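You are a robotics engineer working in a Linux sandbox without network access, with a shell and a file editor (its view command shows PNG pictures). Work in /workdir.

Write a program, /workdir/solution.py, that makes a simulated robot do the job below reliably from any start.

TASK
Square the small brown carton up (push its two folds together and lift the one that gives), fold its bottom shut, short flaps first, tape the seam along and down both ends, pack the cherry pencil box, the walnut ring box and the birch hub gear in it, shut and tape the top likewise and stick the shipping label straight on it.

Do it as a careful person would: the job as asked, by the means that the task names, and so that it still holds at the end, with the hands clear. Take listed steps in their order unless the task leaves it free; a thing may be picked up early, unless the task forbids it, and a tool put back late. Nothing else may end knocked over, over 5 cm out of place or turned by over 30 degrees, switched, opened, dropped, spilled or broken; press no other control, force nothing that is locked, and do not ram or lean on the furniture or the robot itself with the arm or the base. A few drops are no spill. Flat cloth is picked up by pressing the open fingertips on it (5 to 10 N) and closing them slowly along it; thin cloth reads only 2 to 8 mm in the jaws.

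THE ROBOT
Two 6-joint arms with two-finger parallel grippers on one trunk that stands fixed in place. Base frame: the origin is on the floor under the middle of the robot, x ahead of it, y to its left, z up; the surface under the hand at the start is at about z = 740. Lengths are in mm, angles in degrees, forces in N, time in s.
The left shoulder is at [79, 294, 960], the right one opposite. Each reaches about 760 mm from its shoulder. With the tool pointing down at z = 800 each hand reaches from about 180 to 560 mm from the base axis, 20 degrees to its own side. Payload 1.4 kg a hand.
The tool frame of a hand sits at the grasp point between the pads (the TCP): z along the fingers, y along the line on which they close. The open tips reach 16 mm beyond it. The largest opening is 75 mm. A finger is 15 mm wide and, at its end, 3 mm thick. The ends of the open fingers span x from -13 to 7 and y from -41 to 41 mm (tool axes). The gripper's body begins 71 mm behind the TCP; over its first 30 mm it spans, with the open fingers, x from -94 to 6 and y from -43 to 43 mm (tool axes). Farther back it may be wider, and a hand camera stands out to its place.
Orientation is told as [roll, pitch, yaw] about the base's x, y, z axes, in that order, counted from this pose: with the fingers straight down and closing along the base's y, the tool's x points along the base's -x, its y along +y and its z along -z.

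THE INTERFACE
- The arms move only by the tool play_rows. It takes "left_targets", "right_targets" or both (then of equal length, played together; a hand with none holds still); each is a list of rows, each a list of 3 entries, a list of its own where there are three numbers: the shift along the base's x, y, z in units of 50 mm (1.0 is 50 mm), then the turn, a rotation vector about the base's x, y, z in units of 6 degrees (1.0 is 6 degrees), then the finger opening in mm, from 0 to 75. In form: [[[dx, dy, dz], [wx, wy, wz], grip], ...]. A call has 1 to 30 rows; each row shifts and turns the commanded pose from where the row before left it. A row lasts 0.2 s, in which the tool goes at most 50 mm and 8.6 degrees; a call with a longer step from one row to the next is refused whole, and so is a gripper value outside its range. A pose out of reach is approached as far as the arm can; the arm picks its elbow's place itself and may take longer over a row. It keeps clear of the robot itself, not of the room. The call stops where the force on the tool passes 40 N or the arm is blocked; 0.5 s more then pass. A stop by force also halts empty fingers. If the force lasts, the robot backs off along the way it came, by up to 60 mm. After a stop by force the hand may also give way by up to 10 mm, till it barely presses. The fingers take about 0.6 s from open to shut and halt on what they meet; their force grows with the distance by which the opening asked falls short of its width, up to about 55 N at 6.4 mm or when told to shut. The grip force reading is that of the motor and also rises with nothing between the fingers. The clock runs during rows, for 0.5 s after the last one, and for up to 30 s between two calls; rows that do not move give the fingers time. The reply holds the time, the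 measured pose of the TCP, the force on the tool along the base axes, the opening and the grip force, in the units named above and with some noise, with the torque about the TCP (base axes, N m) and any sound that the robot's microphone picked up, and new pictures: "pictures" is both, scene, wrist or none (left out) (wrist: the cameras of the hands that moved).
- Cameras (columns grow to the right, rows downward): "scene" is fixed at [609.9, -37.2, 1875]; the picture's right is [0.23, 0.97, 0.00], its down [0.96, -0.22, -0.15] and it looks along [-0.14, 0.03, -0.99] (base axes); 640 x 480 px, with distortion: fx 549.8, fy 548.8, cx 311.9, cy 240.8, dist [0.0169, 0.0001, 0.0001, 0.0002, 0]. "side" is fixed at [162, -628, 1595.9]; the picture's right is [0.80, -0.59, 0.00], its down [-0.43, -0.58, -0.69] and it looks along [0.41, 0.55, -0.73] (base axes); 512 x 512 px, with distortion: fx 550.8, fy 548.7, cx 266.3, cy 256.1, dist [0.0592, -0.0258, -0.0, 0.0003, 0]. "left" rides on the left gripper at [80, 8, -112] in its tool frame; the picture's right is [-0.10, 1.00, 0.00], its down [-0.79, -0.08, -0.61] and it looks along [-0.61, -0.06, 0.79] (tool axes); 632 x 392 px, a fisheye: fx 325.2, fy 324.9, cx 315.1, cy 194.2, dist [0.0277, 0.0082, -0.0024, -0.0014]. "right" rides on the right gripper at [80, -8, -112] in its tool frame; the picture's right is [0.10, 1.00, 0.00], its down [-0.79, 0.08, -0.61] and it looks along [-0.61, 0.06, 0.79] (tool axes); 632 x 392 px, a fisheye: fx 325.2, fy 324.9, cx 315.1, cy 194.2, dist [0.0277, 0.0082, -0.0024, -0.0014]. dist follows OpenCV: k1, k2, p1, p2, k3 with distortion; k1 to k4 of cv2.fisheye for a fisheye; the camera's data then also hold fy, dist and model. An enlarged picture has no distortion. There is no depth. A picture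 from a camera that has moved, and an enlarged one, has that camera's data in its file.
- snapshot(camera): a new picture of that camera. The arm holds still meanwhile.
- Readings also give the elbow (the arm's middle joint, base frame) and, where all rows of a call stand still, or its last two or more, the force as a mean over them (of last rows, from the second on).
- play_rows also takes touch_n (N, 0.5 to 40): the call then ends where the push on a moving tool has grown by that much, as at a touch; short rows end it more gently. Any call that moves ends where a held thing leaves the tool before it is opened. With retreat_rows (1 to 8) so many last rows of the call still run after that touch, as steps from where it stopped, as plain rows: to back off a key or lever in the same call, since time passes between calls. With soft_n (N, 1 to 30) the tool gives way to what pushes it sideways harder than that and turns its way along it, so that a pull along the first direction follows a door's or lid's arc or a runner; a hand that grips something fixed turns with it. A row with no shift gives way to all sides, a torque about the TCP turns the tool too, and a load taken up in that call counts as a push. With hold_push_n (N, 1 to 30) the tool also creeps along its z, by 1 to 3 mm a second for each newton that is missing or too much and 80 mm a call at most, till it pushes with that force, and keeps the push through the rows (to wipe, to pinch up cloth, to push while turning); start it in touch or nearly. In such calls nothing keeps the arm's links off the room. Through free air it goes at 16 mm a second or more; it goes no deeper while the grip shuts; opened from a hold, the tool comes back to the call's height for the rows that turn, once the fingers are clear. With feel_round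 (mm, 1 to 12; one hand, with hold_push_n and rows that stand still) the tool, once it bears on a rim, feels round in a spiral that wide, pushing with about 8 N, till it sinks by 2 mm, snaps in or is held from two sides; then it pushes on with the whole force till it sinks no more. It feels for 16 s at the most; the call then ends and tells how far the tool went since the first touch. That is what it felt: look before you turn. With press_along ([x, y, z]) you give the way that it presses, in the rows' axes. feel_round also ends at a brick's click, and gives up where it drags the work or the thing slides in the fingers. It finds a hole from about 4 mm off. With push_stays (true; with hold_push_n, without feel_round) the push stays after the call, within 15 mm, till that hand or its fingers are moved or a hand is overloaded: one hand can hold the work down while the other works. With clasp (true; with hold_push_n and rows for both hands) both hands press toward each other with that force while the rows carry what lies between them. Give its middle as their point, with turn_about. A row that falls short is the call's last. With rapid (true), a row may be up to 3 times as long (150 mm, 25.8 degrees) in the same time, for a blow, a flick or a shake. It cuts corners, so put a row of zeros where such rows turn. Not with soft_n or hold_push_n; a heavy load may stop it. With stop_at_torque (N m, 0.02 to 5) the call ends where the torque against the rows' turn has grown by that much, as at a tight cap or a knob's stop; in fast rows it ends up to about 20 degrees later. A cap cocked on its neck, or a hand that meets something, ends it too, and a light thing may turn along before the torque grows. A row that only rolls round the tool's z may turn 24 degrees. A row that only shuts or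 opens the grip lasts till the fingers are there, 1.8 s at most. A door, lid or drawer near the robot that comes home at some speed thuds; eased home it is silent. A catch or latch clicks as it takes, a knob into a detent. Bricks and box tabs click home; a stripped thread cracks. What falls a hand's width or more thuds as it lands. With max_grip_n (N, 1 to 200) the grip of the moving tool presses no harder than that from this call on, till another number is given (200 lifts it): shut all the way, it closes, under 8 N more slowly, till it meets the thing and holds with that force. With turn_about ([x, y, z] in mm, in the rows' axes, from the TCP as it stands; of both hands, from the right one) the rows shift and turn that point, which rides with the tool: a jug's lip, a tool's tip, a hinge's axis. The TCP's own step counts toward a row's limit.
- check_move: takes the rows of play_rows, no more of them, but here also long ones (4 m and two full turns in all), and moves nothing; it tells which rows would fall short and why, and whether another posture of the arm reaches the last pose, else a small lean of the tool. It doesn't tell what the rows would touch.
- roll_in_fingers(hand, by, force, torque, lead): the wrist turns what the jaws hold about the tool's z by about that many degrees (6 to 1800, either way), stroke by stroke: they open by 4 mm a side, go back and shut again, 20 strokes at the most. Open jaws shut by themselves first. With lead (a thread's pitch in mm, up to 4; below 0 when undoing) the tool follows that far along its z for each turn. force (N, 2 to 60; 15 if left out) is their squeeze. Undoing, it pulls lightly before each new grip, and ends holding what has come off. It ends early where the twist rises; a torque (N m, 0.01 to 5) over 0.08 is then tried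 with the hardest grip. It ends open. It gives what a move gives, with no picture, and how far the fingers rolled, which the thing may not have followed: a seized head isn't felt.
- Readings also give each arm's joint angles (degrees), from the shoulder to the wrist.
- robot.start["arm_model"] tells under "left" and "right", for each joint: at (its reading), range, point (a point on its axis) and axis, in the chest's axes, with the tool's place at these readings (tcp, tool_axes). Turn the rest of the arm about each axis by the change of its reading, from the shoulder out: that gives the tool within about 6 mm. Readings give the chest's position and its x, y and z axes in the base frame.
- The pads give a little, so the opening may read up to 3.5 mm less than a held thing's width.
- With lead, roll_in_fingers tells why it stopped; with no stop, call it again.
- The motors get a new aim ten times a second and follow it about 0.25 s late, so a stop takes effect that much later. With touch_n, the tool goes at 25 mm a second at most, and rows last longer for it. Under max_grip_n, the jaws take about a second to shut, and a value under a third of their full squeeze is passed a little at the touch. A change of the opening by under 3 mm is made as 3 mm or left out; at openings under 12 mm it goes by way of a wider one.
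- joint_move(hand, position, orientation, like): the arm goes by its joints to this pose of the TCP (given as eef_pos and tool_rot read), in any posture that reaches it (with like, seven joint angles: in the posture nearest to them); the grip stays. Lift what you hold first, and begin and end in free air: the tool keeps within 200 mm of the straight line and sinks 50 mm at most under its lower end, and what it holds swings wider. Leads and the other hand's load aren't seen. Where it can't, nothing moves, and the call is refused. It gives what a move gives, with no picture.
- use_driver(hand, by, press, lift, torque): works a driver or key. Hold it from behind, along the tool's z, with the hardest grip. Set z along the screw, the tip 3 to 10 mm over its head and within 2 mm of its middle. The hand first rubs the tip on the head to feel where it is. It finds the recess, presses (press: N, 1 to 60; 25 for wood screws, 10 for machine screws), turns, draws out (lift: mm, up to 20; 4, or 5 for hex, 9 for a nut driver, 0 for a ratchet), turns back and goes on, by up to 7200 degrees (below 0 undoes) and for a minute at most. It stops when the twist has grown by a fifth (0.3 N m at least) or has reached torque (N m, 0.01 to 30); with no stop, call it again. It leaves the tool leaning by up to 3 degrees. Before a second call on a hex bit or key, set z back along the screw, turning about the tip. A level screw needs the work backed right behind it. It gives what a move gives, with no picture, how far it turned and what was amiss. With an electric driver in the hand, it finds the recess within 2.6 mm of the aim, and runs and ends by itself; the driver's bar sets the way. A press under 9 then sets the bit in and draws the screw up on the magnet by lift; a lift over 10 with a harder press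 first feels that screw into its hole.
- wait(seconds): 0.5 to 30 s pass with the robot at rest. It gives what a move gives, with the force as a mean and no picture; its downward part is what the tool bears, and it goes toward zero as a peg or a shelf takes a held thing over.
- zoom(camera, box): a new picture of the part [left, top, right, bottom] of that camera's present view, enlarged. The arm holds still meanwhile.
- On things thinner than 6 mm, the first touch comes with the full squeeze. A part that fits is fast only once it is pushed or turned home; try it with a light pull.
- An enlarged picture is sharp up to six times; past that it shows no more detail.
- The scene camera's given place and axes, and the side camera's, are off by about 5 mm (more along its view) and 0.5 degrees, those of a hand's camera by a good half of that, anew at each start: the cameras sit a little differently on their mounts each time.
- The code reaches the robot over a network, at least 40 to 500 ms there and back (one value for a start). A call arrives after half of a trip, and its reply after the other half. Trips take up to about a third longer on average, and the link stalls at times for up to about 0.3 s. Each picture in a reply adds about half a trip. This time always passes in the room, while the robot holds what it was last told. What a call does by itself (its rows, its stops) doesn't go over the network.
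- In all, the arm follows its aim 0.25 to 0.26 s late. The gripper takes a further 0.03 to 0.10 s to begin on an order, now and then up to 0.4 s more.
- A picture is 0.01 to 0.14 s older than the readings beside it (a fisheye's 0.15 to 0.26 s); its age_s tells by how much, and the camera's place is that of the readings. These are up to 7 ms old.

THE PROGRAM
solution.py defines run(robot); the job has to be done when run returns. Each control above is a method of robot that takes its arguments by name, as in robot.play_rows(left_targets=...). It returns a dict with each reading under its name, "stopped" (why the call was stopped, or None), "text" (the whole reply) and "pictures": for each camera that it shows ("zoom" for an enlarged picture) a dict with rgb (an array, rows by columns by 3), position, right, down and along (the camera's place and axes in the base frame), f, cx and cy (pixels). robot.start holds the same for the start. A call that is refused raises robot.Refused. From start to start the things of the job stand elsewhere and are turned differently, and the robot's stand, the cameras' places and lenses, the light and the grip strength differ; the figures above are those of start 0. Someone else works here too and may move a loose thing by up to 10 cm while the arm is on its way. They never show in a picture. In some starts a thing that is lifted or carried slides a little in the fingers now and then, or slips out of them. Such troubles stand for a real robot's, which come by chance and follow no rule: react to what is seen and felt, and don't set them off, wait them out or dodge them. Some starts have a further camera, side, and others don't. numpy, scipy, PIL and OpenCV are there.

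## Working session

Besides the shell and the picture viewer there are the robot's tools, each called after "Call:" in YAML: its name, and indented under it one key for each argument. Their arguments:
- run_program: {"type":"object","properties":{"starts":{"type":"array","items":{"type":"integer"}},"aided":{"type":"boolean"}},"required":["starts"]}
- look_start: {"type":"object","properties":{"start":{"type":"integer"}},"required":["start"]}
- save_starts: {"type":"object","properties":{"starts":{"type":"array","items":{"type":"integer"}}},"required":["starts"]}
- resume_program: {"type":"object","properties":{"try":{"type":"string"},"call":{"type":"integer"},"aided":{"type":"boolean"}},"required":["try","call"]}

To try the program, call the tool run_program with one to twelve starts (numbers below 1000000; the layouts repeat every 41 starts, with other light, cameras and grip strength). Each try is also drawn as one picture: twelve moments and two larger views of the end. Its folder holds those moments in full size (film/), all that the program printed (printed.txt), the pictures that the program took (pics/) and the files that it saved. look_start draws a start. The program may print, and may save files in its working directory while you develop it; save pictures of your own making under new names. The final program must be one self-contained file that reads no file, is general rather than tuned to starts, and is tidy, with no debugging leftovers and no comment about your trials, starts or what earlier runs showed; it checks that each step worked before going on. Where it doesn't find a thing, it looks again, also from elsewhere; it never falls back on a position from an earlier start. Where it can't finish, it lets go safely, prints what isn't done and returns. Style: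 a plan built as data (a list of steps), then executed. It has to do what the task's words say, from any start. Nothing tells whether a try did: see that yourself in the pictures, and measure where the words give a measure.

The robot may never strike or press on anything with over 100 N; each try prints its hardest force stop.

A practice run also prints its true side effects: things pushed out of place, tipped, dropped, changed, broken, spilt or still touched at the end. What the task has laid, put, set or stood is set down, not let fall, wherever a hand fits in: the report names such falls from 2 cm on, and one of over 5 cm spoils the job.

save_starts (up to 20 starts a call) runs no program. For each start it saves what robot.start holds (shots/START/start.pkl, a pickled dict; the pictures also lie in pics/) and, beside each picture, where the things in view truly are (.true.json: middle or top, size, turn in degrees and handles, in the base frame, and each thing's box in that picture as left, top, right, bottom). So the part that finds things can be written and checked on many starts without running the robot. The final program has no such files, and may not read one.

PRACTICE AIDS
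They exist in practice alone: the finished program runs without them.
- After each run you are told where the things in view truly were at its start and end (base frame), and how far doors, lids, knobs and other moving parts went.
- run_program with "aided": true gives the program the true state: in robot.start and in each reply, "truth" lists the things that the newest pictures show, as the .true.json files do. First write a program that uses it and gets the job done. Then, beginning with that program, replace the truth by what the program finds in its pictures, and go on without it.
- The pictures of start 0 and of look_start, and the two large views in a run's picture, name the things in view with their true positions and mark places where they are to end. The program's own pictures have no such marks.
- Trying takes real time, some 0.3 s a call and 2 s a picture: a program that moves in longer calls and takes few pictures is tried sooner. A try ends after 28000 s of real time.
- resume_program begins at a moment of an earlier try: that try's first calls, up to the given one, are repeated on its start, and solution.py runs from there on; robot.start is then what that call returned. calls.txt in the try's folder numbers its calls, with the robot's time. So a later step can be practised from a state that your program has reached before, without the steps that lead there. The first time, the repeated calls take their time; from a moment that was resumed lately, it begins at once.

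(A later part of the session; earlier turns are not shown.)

```bash
cd /workdir; cat src/b_rig.py
```

```text
# ----------------------------------------------------------------------------- motion

STICTION = vec(0.33, 0.4, 0.15, 1.05, 1.0, 0.78)    # degrees by which an unloaded joint trails its command
DRAG = vec(0.1, 0.13, 0.18, 0.35, 0.2, 0.2)         # and so many more for each N m on it
SAG = vec(0, 0, -0.27, 0, 0, 0)
STIFFNESS = vec(80, 80, 80, 10, 10, 10)             # N m per radian
FLEX = vec(0.1, 0.03, 0.06, 0.35, 0.2, 0.2)         # degrees per N m that the motors do not read
RATES = vec(1.6, 1.3, 1.0, 0.9, 0.9, 0.6)           # how much of the tool's speed each joint takes up


class Fault(Exception):
    """A step did not work out."""


class At:
    """A waypoint: the arm's working point at p, tool axes R, the opening, and the force and moment to exert."""

    def __init__(self, p=None, R=None, grip=None, push=None, twist=(0, 0, 0)):
        self.p, self.R, self.grip = p, R, grip
        self.push = push if push is None or len(push) == 6 else np.r_[push, twist]

    def after(self, last):
        return At(*(old if new is None else new for new, old in
                    zip((self.p, self.R, self.grip, self.push), (last.p, last.R, last.grip, last.push))))

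    def toward(self, end, t):
        return At(self.p + t * (end.p - self.p), turn(t * turn_of(end.R @ self.R.T)) @ self.R,
                  end.grip, self.push + t * (end.push - self.push))


class Arm:
    """One arm: what it reads, where it truly is, and the command that gets its soft joints to a waypoint.

    Its error holds joint offsets, passing joint offsets, a shift of its foot, a shift of its hand
    and a turn of its camera; the pictures tell what they are."""

    DOUBT = np.r_[0.6, 0.7, 0.7, 2.8, 1.8, 1.8, [0.12] * 3, [0.25] * 3, [3] * 6, [0.25] * 3]

    def __init__(self, name, reply):
        self.name, self.point, self.load, self.cargo = name, TIP, None, None
        self.error = np.zeros(21)
        self.read(reply)
        self.grip = min(75.0, self.width)
        self.resync()

    def doubt(self):
        """The error's covariance before any picture: joint offsets hardly show at a hand that points down."""
        tcp, _, origins, axes = forward(self.name, inverse(self.name, vec(400, 280 * SIDE[self.name], 800), DOWN))
        root = np.diag(self.DOUBT)
        root[12:15, :6] = -0.85 * np.radians(np.cross(axes, tcp - origins)).T * self.DOUBT[:6]
        return root @ root.T

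    def read(self, reply):
        R = Rotation.from_euler('xyz', reply[self.name + '_tool_rot'], degrees=True).as_matrix() @ DOWN
        self.reading = np.array(reply[self.name + '_eef_pos'], float), R
        self.width = reply[self.name + '_width']
        self.force = np.array(reply[self.name + '_contact_force'], float)

    def resync(self):
        self.sent, self.lag, self.trim = self.reading, np.zeros(6), np.zeros(6)
        self.give = FLEX * self.torques(inverse(self.name, *self.reading), np.zeros(6))[0]
        self.q, self.push = self.angles(), np.zeros(6)

    def angles(self, error=None):
        error = self.error if error is None else error
        return inverse(self.name, *self.reading) + error[:6] + error[6:12] + self.give

    def pose(self, q=None, error=None):
        """The true TCP and tool axes, as the arm stands or at other joint angles."""
        error = self.error if error is None else error
        tcp, R = forward(self.name, self.angles(error) if q is None else q)[:2]
        return tcp + error[12:15] + R @ error[15:18], R

    def at(self, q, push=(0, 0, 0)):
        tcp, R = self.pose(q)
        return At(tcp + R @ self.point, R, self.grip, push)

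    @property
    def now(self):
        return self.at(self.angles(), self.push)

    @property
    def goal(self):
        return self.at(self.q, self.push)

    def joints(self, at):
        return inverse(self.name, at.p - at.R @ (self.point + self.error[15:18]) - self.error[12:15], at.R)

    def leeway(self, at):
        return leeway(self.joints(at) - self.error[:6])

    def balls(self):
        balls = arm_balls(self.name, self.q, self.grip)
        return balls if self.cargo is None else np.vstack([balls, placed(self.cargo, *self.pose(self.q))])

    def torques(self, q, push):
        """What the arm's own weight puts on each joint, and what each exerts for the load and the push."""
        tcp, R, origins, axes = forward(self.name, q)

        def moment(force, p):
            return np.cross(axes, p - origins) @ force / 1000

        own = moment(-8 * Z, tcp + R @ vec(-35, 0, -105))
        own += sum(moment(-weight * Z, origins[k]) * (np.arange(6) < k) for k, weight in ((2, 12), (3, 7), (4, 4)))
        exerted = moment(push[:3], tcp + R @ self.point) + axes @ push[3:]
        if self.load:
            exerted += moment(self.load[0] * Z, tcp + R @ self.load[1])
        return own, exerted

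    def command(self, at):
        """The pose to command so that the arm arrives at this waypoint and exerts its push."""
        q = self.joints(at)
        own, exerted = self.torques(q, at.push)
        friction = STICTION + DRAG * np.abs(own - exerted)
        self.lag, self.give = np.clip(self.lag + 8 * (q - self.q), -friction, friction), FLEX * (own - exerted)
        self.q, self.grip, self.push = q, at.grip, at.push
        q = q - self.error[:6] - self.error[6:12] - self.give + self.lag + self.trim + SAG + np.degrees(exerted / STIFFNESS)
        return forward(self.name, np.clip(q, LIMITS[:, 0], LIMITS[:, 1]))[:2]

    def believe(self, error):
        self.q = self.q + (error - self.error)[:12].reshape(2, 6).sum(0)
        self.error = error


class Rig:
    """Both arms and the cameras."""

    def __init__(self, robot):
        self.robot, self.reply, self.rested = robot, robot.start, True
        self.arms = {hand: Arm(hand, robot.start) for hand in HANDS}
        self.left, self.right = self.arms[LEFT], self.arms[RIGHT]

    def call(self, control, **arguments):
        try:
            self.reply = getattr(self.robot, control)(**arguments)
        except self.robot.Refused as refusal:
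            raise Fault(f'{control} was refused: {refusal}')
        for arm in self.arms.values():
            if arm.name + '_eef_pos' in self.reply:
                arm.read(self.reply)
        return self.reply

    def rest(self):
        """Lets the arms creep to a stop."""
        if not self.rested:
            self.call('wait', seconds=0.7)
        self.rested = True

    def move(self, speed=30, spin=6, rows=1, pictures='none', **arguments):
        """Straight moves through waypoints, given by hand name; two hands keep step leg by leg."""
        legs = {hand: arguments.pop(hand) for hand in HANDS if hand in arguments}
        legs = {hand: leg if isinstance(leg, list) else [leg] for hand, leg in legs.items()}
        last = {hand: self.arms[hand].goal for hand in legs}
        paths = {hand: [] for hand in legs}
        for k in range(max(map(len, legs.values()))):
            ends = {hand: (leg[k] if k < len(leg) else At()).after(last[hand]) for hand, leg in legs.items()}
            n = int(np.ceil(max(max(rows, norm(ends[hand].p - last[hand].p) / speed,
                                    norm(turn_of(ends[hand].R @ last[hand].R.T)) / spin) for hand in legs)))
            for hand in legs:
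                paths[hand] += [last[hand].toward(ends[hand], (i + 1) / n) for i in range(n)]
            last = ends
        return self.play(paths, pictures, **arguments)

    def play(self, paths, pictures='none', **arguments):
        """Plays one waypoint a row. A stop by force is a fault unless a touch was asked for."""
        for hand, path in paths.items():
            if min(map(self.arms[hand].leeway, path)) < -3:
                raise Fault(f'the {hand} arm cannot reach there')
        targets = {hand: [] for hand in paths}
        for hand in paths:
            self.arms[hand].q = self.arms[hand].angles()
        for points in zip(*paths.values()):
            steps = {}
            for hand, at in zip(paths, points):
                arm = self.arms[hand]
                (p0, R0), arm.sent = arm.sent, arm.command(at)
                steps[hand] = arm.sent[0] - p0, turn_of(arm.sent[1] @ R0.T)
            n = int(max(max(norm(shift) / 49, norm(w) / 8.5) for shift, w in steps.values())) + 1
            for hand, (shift, w) in steps.items():
                targets[hand] += [[(shift / 50 / n).tolist(), (w / 6 / n).tolist(), float(self.arms[hand].grip)]] * n
        count, self.rested = len(next(iter(targets.values()))), False
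        for k in range(0, count, 30):
            reply = self.call('play_rows', pictures=pictures if k + 30 >= count else 'none', **arguments,
                              **{hand + '_targets': rows[k:k + 30] for hand, rows in targets.items()})
            if reply['stopped'] or 'out of reach' in reply['text']:
                for hand in paths:
                    self.arms[hand].resync()
                if 'touch_n' not in arguments:
                    raise Fault(f"the move was cut short: {reply['stopped'] or 'out of reach'}")
                break
        return reply

    def settle(self, *hands, within=2.0):
        """Works off what friction and sag have left of the last move, for hands that touch nothing."""
        for _ in range(3):
            self.rest()
            off = [self.arms[hand] for hand in hands if norm(self.arms[hand].now.p - self.arms[hand].goal.p) > within]
            for arm in off:
                short = arm.q - arm.angles()
                arm.trim = np.clip(arm.trim + np.where(short * arm.lag > 0, short, 0), -5, 5)
            if off:
                self.move(**{arm.name: At() for arm in off})

    def glide(self, spin=8, **corners):
        """Moves by the joints, through the given joint angles."""
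        paths = {}
        for hand, (qs, grip) in corners.items():
            arm = self.arms[hand]
            paths[hand] = [At(grip=grip).after(arm.at(q)) for q in joint_path([arm.q, *qs], spin)]
        n = max(map(len, paths.values()))
        return self.play({hand: path + path[-1:] * (n - len(path)) for hand, path in paths.items()})

    def gap(self, hand, q, opening, blocks):
        """How far the arm, and what it carries, is from everything else at these joint angles."""
        arm = self.arms[hand]
        balls = arm_balls(hand, q, opening)
        if arm.cargo is not None:
            balls = np.concatenate([balls, placed(arm.cargo, *forward(hand, q)[:2])], -2)
        joints = forward(hand, q)[2]
        ahead = ((joints[..., 4, :] - joints[..., 0, :]) * unit(joints[..., 1, :] - joints[..., 0, :])).sum(-1)
        gaps = [(balls[..., 2] - balls[..., 3]).min(-1) - TABLE, gap_to_trunk(balls), ahead - 60,
                gap_between(balls, self.arms[OTHER[hand]].balls())] + [block.gap(balls) for block in blocks]
        return np.min(gaps, 0)

    def route(self, hand, end, opening, blocks, margin=30):
        """Joint angles to pass through, so as to reach the end with room to spare."""
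        start = self.arms[hand].q
        ends = self.gap(hand, np.array([start, end]), opening, blocks)
        random = np.random.default_rng(0)
        routes = [[start, end]]
        for wide in np.linspace(0.15, 1, 400):
            hub = (start + end) / 2 + wide * (random.normal(size=6) * (25, 20, 25, 30, 25, 30) + (-10, -25, -20, 15, 0, 0))
            a, b = random.uniform(0.4, 1, 2)
            vias = [q + t * (hub - (start + end) / 2) + t * random.uniform() * ((start + end) / 2 - q)
                    for q, t in ((start, a), (end, b))]
            routes.append([start, *np.clip(vias, LIMITS[:, 0] + 8, LIMITS[:, 1] - 8), end])
        best, spare = None, -np.inf
        for route in sorted(routes, key=lambda r: np.abs(np.diff(r, axis=0) * RATES).max(1).sum()):
            q = joint_path(route, 5)
            need = np.minimum(margin, np.minimum(ends[0] + 0.5 * np.abs((q - start) * RATES).max(1),
                                                 ends[1] + 0.5 * np.abs((q - end) * RATES).max(1)) - 3)
            left = (self.gap(hand, q, opening, blocks) - need).min()
            if left > spare:
                best, spare = route[1:], left
            if left >= 0:
                break
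        if spare < -margin / 2:
            raise Fault(f'the {hand} arm finds no free way')
        return best

    def travel(self, hand, to, blocks=(), spin=8):
        """Through free air to a waypoint, or to joint angles."""
        arm = self.arms[hand]
        end, grip = (arm.joints(to), arm.grip if to.grip is None else to.grip) if isinstance(to, At) else (to, arm.grip)
        self.eyes.forget(hand)
        arm.trim = np.zeros(6)
        return self.glide(spin, **{hand: (self.route(hand, end, max(grip, arm.grip), blocks), grip)})


def joint_path(corners, step):
    return np.vstack([np.linspace(a, b, int(np.abs((b - a) * RATES).max() / step) + 2)[1:]
                      for a, b in zip(corners, corners[1:])])
```

```bash
cd /workdir; cat src/c_view.py src/d_box.py src/d_things.py
```

```text
# ----------------------------------------------------------------------------- pictures

class View:
    """A picture and its camera."""

    def __init__(self, picture):
        self.rgb = np.asarray(picture['rgb'], np.float32)
        self.eye = np.array(picture['position'], float)
        self.axes = np.c_[picture['right'], picture['down'], picture['along']]
        self.f, self.centre = vec(picture['f'], picture.get('fy', picture['f'])), vec(picture['cx'], picture['cy'])
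        self.fisheye = picture.get('model') == 'fisheye'
        self.dist = np.array(picture.get('dist', np.zeros(5)), float)
        self.size = vec(*self.rgb.shape[1::-1])
        self.hidden = np.zeros(self.rgb.shape[:2], np.uint8)
        self.images = {}

    def image(self, kind):
        if kind not in self.images:
            self.images[kind] = kind(self.rgb)
        return self.images[kind]

    def moved(self, shift, spin):
        view = copy.copy(self)
        view.eye, view.axes = self.eye + shift, turn(spin) @ self.axes
        return view

    def bend(self, r):
        k = self.dist
        if self.fisheye:
            r = np.arctan(r)
            return r * (1 + r ** 2 * (k[0] + r ** 2 * (k[1] + r ** 2 * (k[2] + r ** 2 * k[3]))))
        return r * (1 + r ** 2 * k[0] + np.minimum(r, 1) ** 4 * k[1])

    def project(self, points):
        p = (points - self.eye) @ self.axes
        flat = p[..., :2] / np.maximum(p[..., 2:], 1e-3)
        r = norm(flat)[..., None] + 1e-9
        return self.centre + self.f * flat * self.bend(r) / r

    def rays(self, pixels):
        bent = (pixels - self.centre) / self.f
        table = tan(np.linspace(0, 80, 400))
        r = norm(bent)[..., None] + 1e-9
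        flat = bent * np.interp(r, self.bend(table), table) / r
        return unit(np.concatenate([flat, np.ones_like(r)], -1)) @ self.axes.T

    def on_level(self, pixels, z):
        rays = self.rays(pixels)
        return self.eye + rays * (z - self.eye[2]) / rays[..., 2:]

    def hide(self, points):
        """Marks the part of the picture that these points span as hidden by the robot."""
        if ((points - self.eye) @ self.axes[:, 2] > 5).all():
            hull = cv2.convexHull(np.clip(self.project(points), -5000, 5000).astype(np.int32))
            cv2.fillConvexPoly(self.hidden, hull, 1)
            cv2.polylines(self.hidden, [hull], True, 1, 7)

    def hide_balls(self, balls):
        ring = np.array([heading(a) for a in range(0, 360, 30)]) @ self.axes.T
        for ball in balls:
            self.hide(ball[:3] + ball[3] * ring)

    def shows(self, pixels, border=4):
        inside = ((pixels > border) & (pixels < self.size - border)).all(-1)
        return inside & (sample(self.hidden, pixels) == 0)


def gripper_hulls(opening):
    """Corner points of both fingers and of the gripper's body, in tool axes."""
    finger = np.array([(x, y + opening / 2, z) for z, xs, ys in ((16, (-10, 4), (0, 3)), (-15, (-22, 5), (0, 13)),
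                                                                 (-55, (-60, 7), (0, 28)), (-71, (-60, 7), (0, 28)))
                       for x in xs for y in ys])
    body = np.array([(x, y, z) for x in (-60, 8) for y in (-46, -15, 15, 46) for z in (-66, -110)], float)
    return finger, finger * (1, -1, 1), body


def sample(image, pixels):
    flat = pixels.reshape(-1, 2)
    values = ndimage.map_coordinates(image, flat.T[::-1], order=1, mode='nearest')
    return values.reshape(pixels.shape[:-1])


def warmth(rgb):
    """How brown each pixel is: about 0 for the grey table and the robot, 1 for card and wood."""
    rgb = cv2.GaussianBlur(rgb, (0, 0), 0.7)
    tint = (rgb[..., 0] - rgb[..., 2]) / (rgb.sum(-1) + 25)
    grey = np.percentile(tint[rgb.sum(-1) > 120], 15)
    return np.clip((tint - grey - 0.03) / 0.16, 0, 1)


def redness(rgb):
    rgb = cv2.GaussianBlur(rgb, (0, 0), 0.7)
    return np.clip((rgb @ vec(1, -2, 1) / (rgb.sum(-1) + 25) - 0.06) / 0.22, 0, 1)


def paleness(rgb):
    """Paper against the table and darker things, with the print taken out."""
    light = cv2.morphologyEx(cv2.GaussianBlur(rgb.min(-1), (0, 0), 0.7), cv2.MORPH_CLOSE, np.ones((5, 5)))
    return np.clip(light / np.percentile(light, 99.7) * 2.2 - 1.1, 0, 1)


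def outline(view, blocks, others=(), step=7):
    """Points on the blocks' outline against the background: block, local place, pixel, outward direction."""
    which, local, pixels, outward = [], [], [], []
    for i, block in enumerate(blocks):
        eye = (view.eye - block.c) @ block.axes / block.half
        for k, a, b in itertools.product(range(3), (-1, 1), (-1, 1)):
            if (a * eye[k - 1] > 1) == (b * eye[k - 2] > 1):
                continue
            n = int(min(2 * block.half[k] * view.f[0] / norm(view.eye - block.c) / step, 30))
            if n == 0:
                continue
            edge = np.roll(np.c_[np.linspace(-1, 1, n + 2)[1:-1], np.full(n, b), np.full(n, a)], k, 1)
            px = view.project(block.points(edge))
            across = unit(view.project(block.points(edge) + block.axes[:, k]) - px + 1e-12) @ [[0, 1], [-1, 0]]
            inner = view.project(block.points(edge * np.roll([1, 0.99, 0.99], k)))
            across *= np.sign(((px - inner) * across).sum(-1, keepdims=True))
            which, local, pixels, outward = which + [i] * n, local + [edge], pixels + [px], outward + [across]
    if not which:
        return np.zeros(0, int), np.zeros((0, 3)), np.zeros((0, 2)), np.zeros((0, 2))
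    which, local, pixels, outward = np.array(which), np.vstack(local), np.vstack(pixels), np.vstack(outward)
    free = view.shows(pixels)
    for reach in (1.5, 4):
        rays = view.rays(pixels + reach * outward)
        for block in (*blocks, *others):
            free &= np.isinf(block.depth(view.eye, rays))
    return which[free], local[free], pixels[free], outward[free]


def located(blocks, which, local):
    c, half, axes = (np.array([getattr(b, name) for b in blocks])[which] for name in ('c', 'half', 'axes'))
    return c + (axes @ (local * half)[..., None])[..., 0]


def edges_near(image, pixels, outward, reach):
    """For each point, how far outward the image steps down most within its reach, and by how much."""
    steps = np.arange(-1, 1.001, 0.5 / (reach.max(initial=0) + 4)) * (reach.max(initial=0) + 4)
    profile = sample(image, pixels[:, None] + steps[:, None] * outward[:, None])
    drop = ndimage.correlate1d(profile, np.r_[1, 2, 3, 3, 3, 2, 0, -2, -3, -3, -3, -2, -1] / 14, mode='nearest')
    far = np.abs(steps) / (reach[:, None] + 3)
    best = np.clip(np.where(far < 1, drop * (1 - 0.4 * far ** 2), -1).argmax(1), 1, len(steps) - 2)
    before, peak, after = (drop[np.arange(len(best)), best + k] for k in (-1, 0, 1))
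    return steps[best] + 0.5 * np.clip((after - before) / (4 * peak - 2 * before - 2 * after + 1e-6), -1, 1), peak


def search(view, model, guesses, reach, kind=warmth, others=(), step=8):
    """The best of the guesses, each shifted over the table (its first two numbers), and how well it does."""
    line = np.arange(-(reach // step), reach // step + 1) * step
    shifts = np.array([(x, y, 0) for x in line for y in line], float)
    bare, best = copy.copy(view), (-1, guesses[0])
    bare.hidden = np.zeros_like(view.hidden)
    for guess in guesses:
        blocks = model(guess)
        which, local, _, outward = outline(bare, blocks, others, step=12)
        points, across = located(blocks, which, local) + shifts[:, None], 0.8 * step * outward @ view.axes[:, :2].T
        inner, outer = view.project(points - across), view.project(points + across)
        shown = view.shows(inner) & view.shows(outer)
        drop = sample(view.image(kind), inner) - sample(view.image(kind), outer)
        score = (np.where(shown, drop, 0.3).sum(1) / (len(which) + 5))
        if score.max() > best[0]:
            best = score.max(), np.r_[guess[:2] + shifts[score.argmax(), :2], guess[2:]]
    return best[::-1]


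def fit(views, model, guess, spread, sway, kind=warmth, others=()):
    """Moves a model's outline onto the edges in the views, whose cameras may move as sway allows.

    The unknowns are counted in standard deviations. Returns them, their covariance, and for each view
    how many points of the outline it shows and how many of those lie on an edge."""
    n = len(guess)

    def scene(s):
        moves = (sway @ s[n:]).reshape(-1, 6)
        return model(guess + spread * s[:n]), [view.moved(move[:3], move[3:]) for view, move in zip(views, moves)]

    def shifts(s):
        blocks, moved = scene(s)
        return np.concatenate([((view.project(located(blocks, *m[:2])) - m[2]) * m[3]).sum(-1)
                               for view, m in zip(moved, marks)])

    s = np.zeros(n + sway.shape[1])
    for wide in (1.5, 1, 0.5, 0.25, 0.1, 0):
        blocks, moved = scene(s)
        marks = [outline(view, blocks, others) for view in moved]
        cuts = np.cumsum([len(m[0]) for m in marks])[:-1]
        J = np.stack([shifts(s + d) / 0.01 for d in 0.01 * np.eye(len(s))], -1)
        blur = np.hypot(0.7, 0.7 * np.concatenate([view.f[0] / norm(located(blocks, *m[:2]) - view.eye)
                                                   for view, m in zip(moved, marks)]))
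        reach = np.clip(wide * norm(J), 2 * blur, 40)
        found = [edges_near(view.image(kind), m[2], m[3], r) for view, m, r in zip(views, marks, np.split(reach, cuts))]
        offset, strength = (np.concatenate(f) for f in zip(*found))
        step = np.zeros(len(s))
        for scale in np.geomspace(reach, np.maximum(1.5 * blur, reach / 4), 6):
            weight = np.clip(2.5 * strength - 0.4, 0, 1) / (1 + ((J @ step - offset) / scale) ** 2) ** 2 / (5 * blur ** 2)
            H = J.T @ (weight[:, None] * J) + np.eye(len(s))
            step = np.linalg.solve(H, J.T @ (weight * offset) - s)
        s = s + step
    on_edge = np.split((strength > 0.25) & (np.abs(J @ step - offset) < 2.2 * blur), cuts)
    return s, np.linalg.inv(H), np.array([(len(e), e.sum()) for e in on_edge])


class Eyes:
    """Takes pictures, finds things in them, and learns on the way how the cameras and the arms are off."""

    PART = {'scene': slice(0, 6), LEFT: slice(6, 27), RIGHT: slice(27, 48)}

    def __init__(self, rig):
        self.rig, self.scene_error = rig, np.zeros(6)
        self.doubt = linalg.block_diag(np.diag(vec(4, 4, 7, 0.4, 0.4, 0.4) ** 2), rig.left.doubt(), rig.right.doubt())
        self.scene = View(rig.robot.start['pictures']['scene'])

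    @property
    def error(self):
        return np.r_[self.scene_error, self.rig.left.error, self.rig.right.error]

    def forget(self, hand):
        """The passing joint offsets do not outlast a long move."""
        passing = self.PART[hand].start + np.arange(6, 12)
        self.doubt[passing], self.doubt[:, passing] = 0, 0
        self.doubt[passing, passing] = Arm.DOUBT[6:12] ** 2
        self.rig.arms[hand].believe(self.rig.arms[hand].error * (np.arange(21) // 6 != 1))

    def look(self, camera='scene', around=None, size=None):
        """A new view; that of the scene camera may be enlarged to show so many millimetres around a point."""
        self.rig.rest()
        if around is None:
            view = View(self.rig.call('snapshot', camera=camera)['pictures'][camera])
        else:
            whole = self.scene
            half = min(size / 2 * whole.f[0] / norm(around - whole.eye), whole.size[1] / 2) * whole.size / whole.size[1]
            middle = np.clip(whole.project(around), half, whole.size - half)
            box = [int(v) for v in (*(middle - half), *(middle + half))]
            view = View(self.rig.call('zoom', camera=camera, box=box)['pictures']['zoom'])

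        def placement(error):
            if camera == 'scene':
                return view.eye + error[:3], turn(error[3:6]) @ view.axes
            arm, error = self.rig.arms[camera], error[self.PART[camera]]
            (tcp, R), (read_tcp, read_R) = arm.pose(error=error), arm.reading
            return tcp + R @ read_R.T @ (view.eye - read_tcp), R @ turn(error[18:]) @ read_R.T @ view.axes

        eye, axes = placement(self.error)
        nudged = [placement(self.error + d) for d in 0.01 * np.eye(48)]
        view.response = np.array([np.r_[e - eye, turn_of(a @ axes.T)] for e, a in nudged]).T / 0.01
        view.eye, view.axes, view.error = eye, axes, self.error
        for hand, arm in self.rig.arms.items():
            tcp, R = arm.pose()
            if hand == camera:
                for hull in gripper_hulls(arm.width):
                    view.hide(tcp + hull @ R.T)
            else:
                view.hide_balls(arm_balls(hand, arm.angles(), arm.width) + (0, 0, 0, 4))
            if arm.cargo is not None:
                view.hide_balls(placed(arm.cargo, tcp, R))
        return view

    def updated(self, view):
        move = view.response @ (self.error - view.error)
        return view.moved(move[:3], move[3:])

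    def locate(self, views, model, guesses, spread, least=0.55, **options):
        """The model's numbers that fit the views best, or None where they do not show it."""
        spread, n = np.array(spread, float), len(spread)
        root = np.linalg.cholesky(self.doubt + 1e-9 * np.eye(48))
        U, S, Vt = np.linalg.svd(np.vstack([view.response for view in views]) @ root, full_matrices=False)
        views = [self.updated(view) for view in views]
        fits = [(guess, *fit(views, model, guess, spread, U * S, **options)) for guess in np.array(guesses, float)]
        guess, s, covariance, counts = max(fits, key=lambda f: f[3].sum(0) @ (-0.5, 1) - f[1] @ f[1] / 2)
        shown, on_edge = counts.T
        self.last = s, covariance, counts
        if on_edge.sum() < max(12, least * shown.sum()):
            return None
        if (on_edge >= (least - 0.1) * shown - 5).all() and norm(s[n:]) < 3 + len(s[n:]) ** 0.5:
            basis = root @ Vt.T
            self.learn(basis @ s[n:], basis @ (np.eye(len(S)) - covariance[n:, n:]) @ basis.T)
        return guess + spread * s[:n]

    def learn(self, change, gain):
        error = self.error + change
        self.scene_error, self.doubt = error[:6], self.doubt - gain
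        for hand, arm in self.rig.arms.items():
            arm.believe(error[self.PART[hand]])

    def touched(self, hand, level, point=TIP, doubt=1.2):
        """Learns from a touch that this point of the tool is at this height."""
        def height(error):
            tcp, R = self.rig.arms[hand].pose(error=error[self.PART[hand]])
            return (tcp + R @ point)[2]

        self.rig.rest()
        miss = level - height(self.error)
        slope = np.array([height(self.error + d) - height(self.error) for d in 0.01 * np.eye(48)]) / 0.01
        along, variance = self.doubt @ slope, slope @ self.doubt @ slope + doubt ** 2
        if abs(miss) < 4 * variance ** 0.5 + 3:
            self.learn(along * miss / variance, np.outer(along, along) / variance)
        return miss

    def vantage(self, hand, target, blocks, sights=(), distance=(290, 430), height=(35, 85)):
        """Joint angles near the present ones from which the hand's camera sees the target from a new side."""
        random, n = np.random.default_rng(len(sights)), 6000
        rise = random.uniform(*height, (n, 1))
        sight = cos(rise) * heading(random.uniform(-180, 180, n)) - sin(rise) * Z
        R = aim(sight, random.normal(size=(n, 3))) @ turn(24 * Y)
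        q = inverse(hand, target - random.uniform(*distance, (n, 1)) * sight - R @ vec(80, 8 * SIDE[hand], -112), R)
        cost = np.abs((q - self.rig.arms[hand].q) * RATES).max(1) + np.where(leeway(q) < 8, np.inf, 0)
        for other in sights:
            cost += 4 * np.maximum(35 - np.degrees(np.arccos(np.clip(sight @ other, -1, 1))), 0)
        best = np.argsort(cost)[:min(300, np.isfinite(cost).sum())]
        free = best[self.rig.gap(hand, q[best], 75, blocks) > 40]
        if not len(free):
            raise Fault(f'the {hand} hand finds no place to look from')
        return q[free[0]], sight[free[0]]

# ----------------------------------------------------------------------------- the carton

LENGTH, WIDTH, HEIGHT, FLAP, BOARD = 220.0, 150.0, 101.0, 76.0, 3.0
STEP = 4.0                                              # the short flaps hinge so far below the long ones
LYING, ON_FLAPS, UPRIGHT = 'lying', 'on its flaps', 'upright'
NEAR, FAR = 'near', 'far'
NUMBERS = 'x', 'y', 'yaw', 'shear', LEFT, RIGHT, NEAR, FAR


class Box:
    """The carton: its place, its heading from the left end to the right, the angle at its near left
    corner, and how far each flap on the rim is folded. Lying, its rim faces the robot."""

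    def __init__(self, numbers, stance):
        self.numbers, self.stance = np.array(numbers, float), stance
        x, y, self.yaw, self.shear = self.numbers[:4]
        self.u, self.w, self.up = heading(self.yaw), heading(self.yaw + 90), Z
        if stance == LYING:
            self.w, self.up = Z, -self.w
            self.middle = vec(x, y, TABLE + BOARD + WIDTH / 2 * sin(self.shear))
        else:
            self.middle = vec(x, y, TABLE + HEIGHT / 2 + (FLAP if stance == ON_FLAPS else BOARD))
        self.s = cos(self.shear) * self.u + sin(self.shear) * self.w

    def __getitem__(self, name):
        return self.numbers[NUMBERS.index(name)]

    def but(self, stance=None, **changes):
        return Box([changes.get(name, self[name]) for name in NUMBERS], stance or self.stance)

    def at(self, along=0, across=0, up=0):
        """A point measured from the middle of the rim."""
        return self.middle + along * self.u + across * self.w + (up + HEIGHT / 2) * self.up

    def crease(self, flap):
        """The middle of a flap's crease, the direction of the crease, and the way inward."""
        sign = 1 if flap in (LEFT, NEAR) else -1
        if flap in HANDS:
            inward = sign * np.cross(self.s, self.up)
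            return self.at(-sign * LENGTH / 2, 0, -STEP) - BOARD / 2 * inward, self.s, inward
        return self.at() - sign * (WIDTH * self.s + BOARD * self.w) / 2, self.u, sign * self.w

    def plates(self):
        plates, lower = [], 0 if self.stance == UPRIGHT else FLAP
        for flap in NUMBERS[4:]:
            hinge, along, inward = self.crease(flap)
            length, height = (WIDTH, HEIGHT - 2 * STEP) if flap in HANDS else (LENGTH, HEIGHT)
            folded = cos(self[flap]) * self.up + sin(self[flap]) * inward
            for way, size in ((-self.up, (length + 2, BOARD, height + lower)), (folded, (length - 2, BOARD, FLAP))):
                plates.append(Block(hinge + size[2] / 2 * way, size, np.c_[along, np.cross(way, along), way]))
        return plates

    def bulk(self):
        """One block round it all."""
        axes = np.c_[self.u, self.w, self.up]
        corners = np.array(list(itertools.product((-1, 1), repeat=3)))
        points = np.vstack([plate.points(corners) for plate in self.plates()]) @ axes
        return Block(axes @ (points.max(0) + points.min(0)) / 2, np.ptp(points, axis=0), axes)


def flat_box(x, y, yaw):
    return Box((x, y, yaw, 2, 0, 0, 0, 0), LYING)

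# ----------------------------------------------------------------------------- the other things

class Thing:
    """Something that lies on the table at a place (x, y, yaw). All else is given in its own axes: the blocks
    whose outline shows in a kind of image, the blocks and balls that cover it, and how wide it is in the jaws."""

    def __init__(self, name, kind, shape, bulk=None, balls=None, width=0, weight=0, middle=(0, 0, 0), period=360):
        self.name, self.kind, self.shape, self.bulk, self.balls = name, kind, shape, bulk or shape, np.array(balls)
        self.width, self.weight, self.middle, self.period = width, weight, vec(*middle), period
        self.span = 2 * max(norm(block.c[:2]) + norm(block.half[:2]) for block in self.shape)

    def model(self, place):
        return set_down(self.shape, *place)


def standing(x, y, size):
    return Block((x, y, size[2] / 2), size)


GUN = Thing('tape gun', redness, [Block((-89, -17.5, 29), (127, 21, 30)), *drum((36, 8.5, 54), 37.5, 1)],
            [standing(-89, -17.5, (128, 22, 46)), *drum((36, 8.5, 29), 54, 58, n=4), standing(122, -36, (64, 54, 58))],
            [(x, -17.5, 29, 19) for x in (-137, -110, -80, -50)] + [(141.5, -50.5, z, 13) for z in (14, 31, 48)]
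            + [(36 + 30 * cos(a), 8.5 + 30 * sin(a), 31, 28) for a in range(0, 360, 60)] + [(110, -25, 22, 22)],
            width=22, weight=3.8, middle=(25, 0, 30))
PENCIL_BOX = Thing('pencil box', warmth, [standing(0, 0, (150, 48, 34))],
                   balls=[(x, 0, 17, 29) for x in range(-54, 55, 27)], width=48, weight=1, middle=(0, 0, 17), period=180)
RING_BOX = Thing('ring box', warmth, [standing(0, 0, (52, 52, 40))],
                 balls=[(0, 0, 20, 38)], width=52, weight=0.5, middle=(0, 0, 20), period=90)
GEAR = Thing('hub gear', warmth, drum((0, 0, 6), 22, 12, n=4) + drum((0, 0, 14), 12.5, 28, n=3), drum((0, 0, 14), 28, 28, n=4),
             balls=[(0, 0, 10, 29)], width=25, weight=0.2, middle=(0, 0, 8), period=30)
LABEL = Thing('label', paleness, [Block((0, 0, 75), (114, 76, 0.4))], [standing(28, 0, (120, 122, 74)), standing(-44, 0, (28, 76, 76))])
ITEMS = PENCIL_BOX, RING_BOX, GEAR
```

```bash
cd /workdir; cat src/e_job.py src/f_form.py
```

```text
# ----------------------------------------------------------------------------- the workplace

PARKED = vec(-10, -25, 110, 55, 90, 0)
WORK_YAW = -39.0                                        # the carton's heading at which both arms reach all they must


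def together(*poses):
    """Waypoints by hand, from a row of poses of both hands."""
    return {hand: [pose[hand] for pose in poses] for hand in poses[0]}


def backed(at, by, grip=None):
    """The same pose, drawn back along the fingers."""
    return At(at.p - by * at.R[:, 2], at.R, at.grip if grip is None else grip, STILL)


def raised(at, by, grip=None):
    return At(at.p + by * Z, at.R, at.grip if grip is None else grip, STILL)


class Job:
    """The robot and what it knows of the things on the table."""

    def __init__(self, rig):
        self.rig, self.eyes, self.arms = rig, rig.eyes, rig.arms
        self.move, self.left, self.right = rig.move, rig.left, rig.right
        self.box, self.spot, self.fixtures, self.places = None, None, [], {}

    def blocks(self, *without):
        blocks = self.fixtures + (self.box.plates() if self.box else [])
        return blocks + [block for thing, place in self.places.items() if thing not in without
                         for block in set_down(thing.bulk, *place)]

    def go(self, **goals):
        for hand, goal in goals.items():
            self.rig.travel(hand, goal, self.blocks())

    def park(self, *hands):
        self.go(**{hand: PARKED for hand in hands if norm(self.arms[hand].q - PARKED) > 10})

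    def look_from_elsewhere(self, hand, target, sights, **options):
        q, sight = self.eyes.vantage(hand, target, self.blocks(), sights, **options)
        self.go(**{hand: q})
        sights.append(sight)
        return self.eyes.look(hand)

    def fit_box(self, views, **spread):
        """Fits the carton's outline; the numbers named may be about so far from what is believed."""
        loose = dict.fromkeys(NUMBERS[4:], 1.5) if self.box.shear > 5 else {}
        spread = {'x': 12, 'y': 12, 'yaw': 5, **loose, **spread}

        def model(numbers):
            return self.box.but(**dict(zip(spread, numbers))).plates()

        guess = np.array([self.box[name] for name in spread])
        turned = [guess + a * (np.arange(len(guess)) == 2) for a in (0, -8, 8, -16, 16, -26, 26)]
        guesses = [guess] + [search(self.eyes.updated(view), model, turned, 120)[0] for view in views[:2]]
        found = self.eyes.locate(views, model, guesses, list(spread.values()))
        if found is not None:
            self.box = self.box.but(**dict(zip(spread, found)))
        return found is not None

    def fit_thing(self, views, thing):
        place = self.places[thing]
        turned = [place + (0, 0, a) for a in range(-45, 46, 9) if abs(a) <= thing.period / 2]
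        guesses = [place] + [search(self.eyes.updated(view), thing.model, turned, 130, thing.kind, step=5)[0] for view in views]
        found = self.eyes.locate(views, thing.model, guesses, (10, 10, 6), kind=thing.kind)
        if found is not None:
            self.places[thing] = found
        return found is not None

    def seek(self, name, fits, middle, size, hands, free):
        """Looks from above and from these hands until the views fit; the free hands may move for a better look."""
        views, sights = [self.eyes.look(around=middle, size=size)] + [self.eyes.look(hand) for hand in hands], []
        for hand in (*free, *free, None):
            if fits(views):
                return
            if hand:
                views = [self.look_from_elsewhere(hand, middle, sights), self.eyes.look(around=middle, size=size)]
        raise Fault(f'the {name} is not to be seen')

    def find(self, thing, *hands, free=()):
        middle = thing.model(self.places[thing])[0].c
        self.seek(thing.name, lambda views: self.fit_thing(views, thing), middle, thing.span + 240, hands, free)
        return self.places[thing]

    def find_box(self, *hands, free=(), **spread):
        self.seek('carton', lambda views: self.fit_box(views, **spread), self.box.middle, 520, hands, free)
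        return self.box

    def study_box(self, hands=HANDS, looks=2, **spread):
        """Looks at the carton from several sides, which also tells where the hands truly are."""
        views, sights = [self.eyes.look(around=self.box.middle, size=520)], []
        for hand in hands:
            for _ in range(looks):
                views.append(self.look_from_elsewhere(hand, self.box.middle, sights))
            self.park(hand)
        if not self.fit_box(views, **spread):
            self.find_box(free=hands, **spread)
        return self.box


# ----------------------------------------------------------------------------- picking and putting

class Hold:
    """A hand's hold on a thing: the fingertips and the tool axes, in the thing's own axes."""

    def __init__(self, hand, thing, tip, R):
        self.hand, self.thing, self.tip, self.R = hand, thing, vec(*tip), R

    def at(self, place, up=0, grip=None):
        axes = turn(place[2] * Z)
        return At(vec(place[0], place[1], TABLE + up) + axes @ self.tip, axes @ self.R, grip, STILL)

    def in_hand(self, points):
        return (points - self.tip) @ self.R + TIP

    def cargo(self):
        return np.c_[self.in_hand(self.thing.balls[:, :3]), self.thing.balls[:, 3]]


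def check_hold(job, hold):
    if not -5 < job.arms[hold.hand].width - hold.thing.width < 3:
        raise Fault(f'the {hold.thing.name} is not in the fingers')


def pick(job, thing, choose):
    """Takes a thing up from the table, by the hold that is chosen for its place."""
    opening = min(75, thing.width + 38)
    for _ in range(4):
        hold = choose(job.places[thing])
        hand, above = hold.hand, hold.at(job.places[thing], 95, opening)
        job.go(**{hand: above})
        place = job.find(thing, hand, free=[hand])
        if norm(job.arms[hand].goal.p - hold.at(place, 95).p) < 20:
            break
    else:
        raise Fault(f'the {thing.name} does not stay in place')
    job.move(15, **{hand: [hold.at(place, 60), hold.at(place, 30)]})
    job.rig.settle(hand)
    job.move(8, **{hand: hold.at(place)})
    job.move(rows=5, **{hand: At(grip=0)})
    check_hold(job, hold)
    arm = job.arms[hand]
    arm.load, arm.cargo = (thing.weight, hold.in_hand(thing.middle)), hold.cargo()
    del job.places[thing]
    job.move(15, **{hand: hold.at(place, 100)})
    check_hold(job, hold)
    return hold


def put(job, hold, place):
    """Sets what is held down on the table."""
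    hand, arm = hold.hand, job.arms[hold.hand]
    arm.point = TIP
    job.go(**{hand: hold.at(place, 100)})
    job.move(15, **{hand: hold.at(place, 18)})
    job.move(5, **{hand: hold.at(place)})
    check_hold(job, hold)
    arm.load = arm.cargo = None
    job.move(rows=2, **{hand: At(push=-1 * Z)})
    job.move(rows=4, **{hand: At(grip=min(75, hold.thing.width + 30), push=STILL)})
    job.move(20, **{hand: hold.at(place, 85)})
    job.places[hold.thing] = np.array(place, float)

# ----------------------------------------------------------------------------- forming the carton

def at_fold(box, hand, out, up, lean):
    """The shut fingers beyond one fold of the flat carton, their flat side toward it."""
    inward = SIDE[hand] * box.u
    return At(box.middle * LEVEL - (186 + out) * inward + (TABLE + up) * Z, aim(tan(lean) * inward - Z, box.up), 0, STILL)


def open_flat(job):
    """Pushes the two folds together and lifts the right one, so that the carton opens into a tube."""
    lean = {LEFT: 22, RIGHT: 0}
    job.go(**{hand: at_fold(job.box, hand, 20, 90, lean[hand]) for hand in HANDS})
    box = job.find_box(*HANDS)
    u, out = box.u, {LEFT: 10, RIGHT: 18}
    job.move(**{hand: at_fold(box, hand, out[hand], 14, lean[hand]) for hand in HANDS})
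    job.move(6, **{hand: At(at_fold(box, hand, out[hand], -4, 0).p, push=-5 * Z) for hand in HANDS})
    for hand in HANDS:
        print('touch', hand, job.eyes.touched(hand, TABLE + 3 * sin(lean[hand])))
    job.move(8, left=At(job.left.now.p, push=10 * u - 24 * Z), right=at_fold(box, RIGHT, -4, 4, 0))
    job.move(rows=4, right=At(at_fold(box, RIGHT, -6, 4, 0).p, push=-14 * u))
    job.move(rows=4, right=At(push=-22 * u))
    job.rig.show('pushed')
    corner = box.middle * LEVEL + TABLE * Z + ((job.left.now.p - box.middle) @ u + LENGTH + 3) * u

    def lifting(angle, force=0, out=6):
        return At(corner + (out + WIDTH * cos(angle)) * u + (1 + WIDTH * sin(angle) - np.interp(angle, (10, 60), (0, 18))) * Z,
                  aim(-tan(np.interp(angle, (28, 70, 90), (0, 5, 20))) * u - Z, box.up), 0, -force * u)

    job.move(rows=4, right=lifting(9, 22))
    job.move(right=[lifting(a, np.interp(a, (10, 16, 25, 35, 60, 75), (22, 20, 14, 10, 4, 2)))
                    for a in (11, 13, 16, *range(20, 86, 5))])
    job.rig.show('up')
    job.move(right=[*map(lifting, (70, 55, 40, 25)), lifting(20, out=46), raised(lifting(20, out=46), 110)])
    job.move(rows=3, left=At(push=STILL))
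    job.move(left=At(job.left.goal.p - 25 * u + 110 * Z))
    middle = corner - (LENGTH - WIDTH * cos(26)) / 2 * u
    job.box = box.but(x=middle[0], y=middle[1], shear=26)
    if job.find_box(*HANDS, free=HANDS, shear=10)['shear'] < 14:
        raise Fault('the carton stayed flat')


def stand_on_flaps(job):
    """Pinches the upper bottom flap of the lying tube and swings the tube onto its top flaps."""
    def swinging(angle, way, up=0, grip=None, back=0, pitch=0):
        box, end = job.box, job.box.but(ON_FLAPS, x=job.spot[0] - 10, y=job.spot[1] - 15, yaw=-75)
        u = heading(box.yaw + way * (end.yaw - box.yaw))
        rim = turn(-angle * u) @ np.cross(u, Z)
        hinge = (1 - way) * (box.crease(FAR)[0] - 40 * box.u) + way * (end.crease(FAR)[0] - 40 * end.u)
        hinge[2] = TABLE + (HEIGHT + FLAP) * sin(angle) + (5 + WIDTH * sin(box.shear)) * cos(angle) + up
        inward = -turn(-pitch * u) @ rim
        return At(hinge + 52 * rim - back * inward, aim(inward + tan(30) * u, -u), grip, STILL)

    job.park(RIGHT)
    job.go(left=swinging(0, 0, 50, 55, 25, 38))
    job.find_box(LEFT, shear=3)
    job.move(left=swinging(0, 0, -4, 55, 25, 38))
    job.move(10, left=swinging(0, 0, -2, 55, -8, 38))
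    job.move(rows=5, left=swinging(0, 0, 15, 0, -4, 38))
    job.rig.show('pinch')
    if job.left.width < 1.2:
        job.move(left=backed(job.left.goal, 40, 55))
        raise Fault('the fingers missed the bottom flap')
    job.move(20, left=[swinging(38, 0.1, 25), swinging(60, 0.6, 25), swinging(90, 1, 25)])
    job.move(8, left=swinging(90, 1, -1))
    job.move(rows=3, left=At(grip=30))
    job.move(left=backed(job.left.goal, 80))
    job.box = job.box.but(ON_FLAPS, x=job.spot[0] - 10, y=job.spot[1] - 15, yaw=-75)
    job.study_box([LEFT], 1, shear=5)


def on_diagonal(box, shear, out=0, up=0, force=0):
    """The sides of the shut fingers on the two sharp corners of the standing tube."""
    diagonal, poses = unit(LENGTH * box.u + WIDTH * box.s), {}
    ahead = cos(52) * np.cross(Z, diagonal) - sin(52) * Z
    half = np.hypot(LENGTH + WIDTH * cos(shear), WIDTH * sin(shear)) / 2
    for hand in HANDS:
        inward = SIDE[hand] * diagonal
        poses[hand] = At(box.middle - (half + 5 + out) * inward + 30 * ahead + up * Z,
                         aim(ahead + tan(17) * inward, np.cross(diagonal, -ahead)), 0, force * inward)
    return poses


def square_up(job):
    """Squeezes the long diagonal past square, so far that the tube springs back square."""
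    shear = 138
    for attempt in range(4):
        job.go(**on_diagonal(job.box, job.box.shear, 45, 60))
        box = job.find_box(*HANDS, shear=4)
        job.move(**on_diagonal(box, box.shear, 25))
        job.move(8, **together(on_diagonal(box, box.shear, 3),
                               *(on_diagonal(box, a, force=3) for a in np.linspace(box.shear + 15, shear, 4))))
        job.rig.show('squeezed'); job.rig.seen()
        job.move(10, **together(on_diagonal(box, 100), on_diagonal(box, 80, 25)))
        job.move(**on_diagonal(box, 80, 45, 110))
        job.box = box.but(yaw=yaw_of(LENGTH * box.u + WIDTH * box.s) - atan2(WIDTH, LENGTH), shear=88)
        box = job.find_box(*HANDS, shear=10)
        if box.shear > 86.5:
            return
        shear += 90 - box.shear
    raise Fault('the carton does not stay square')
```

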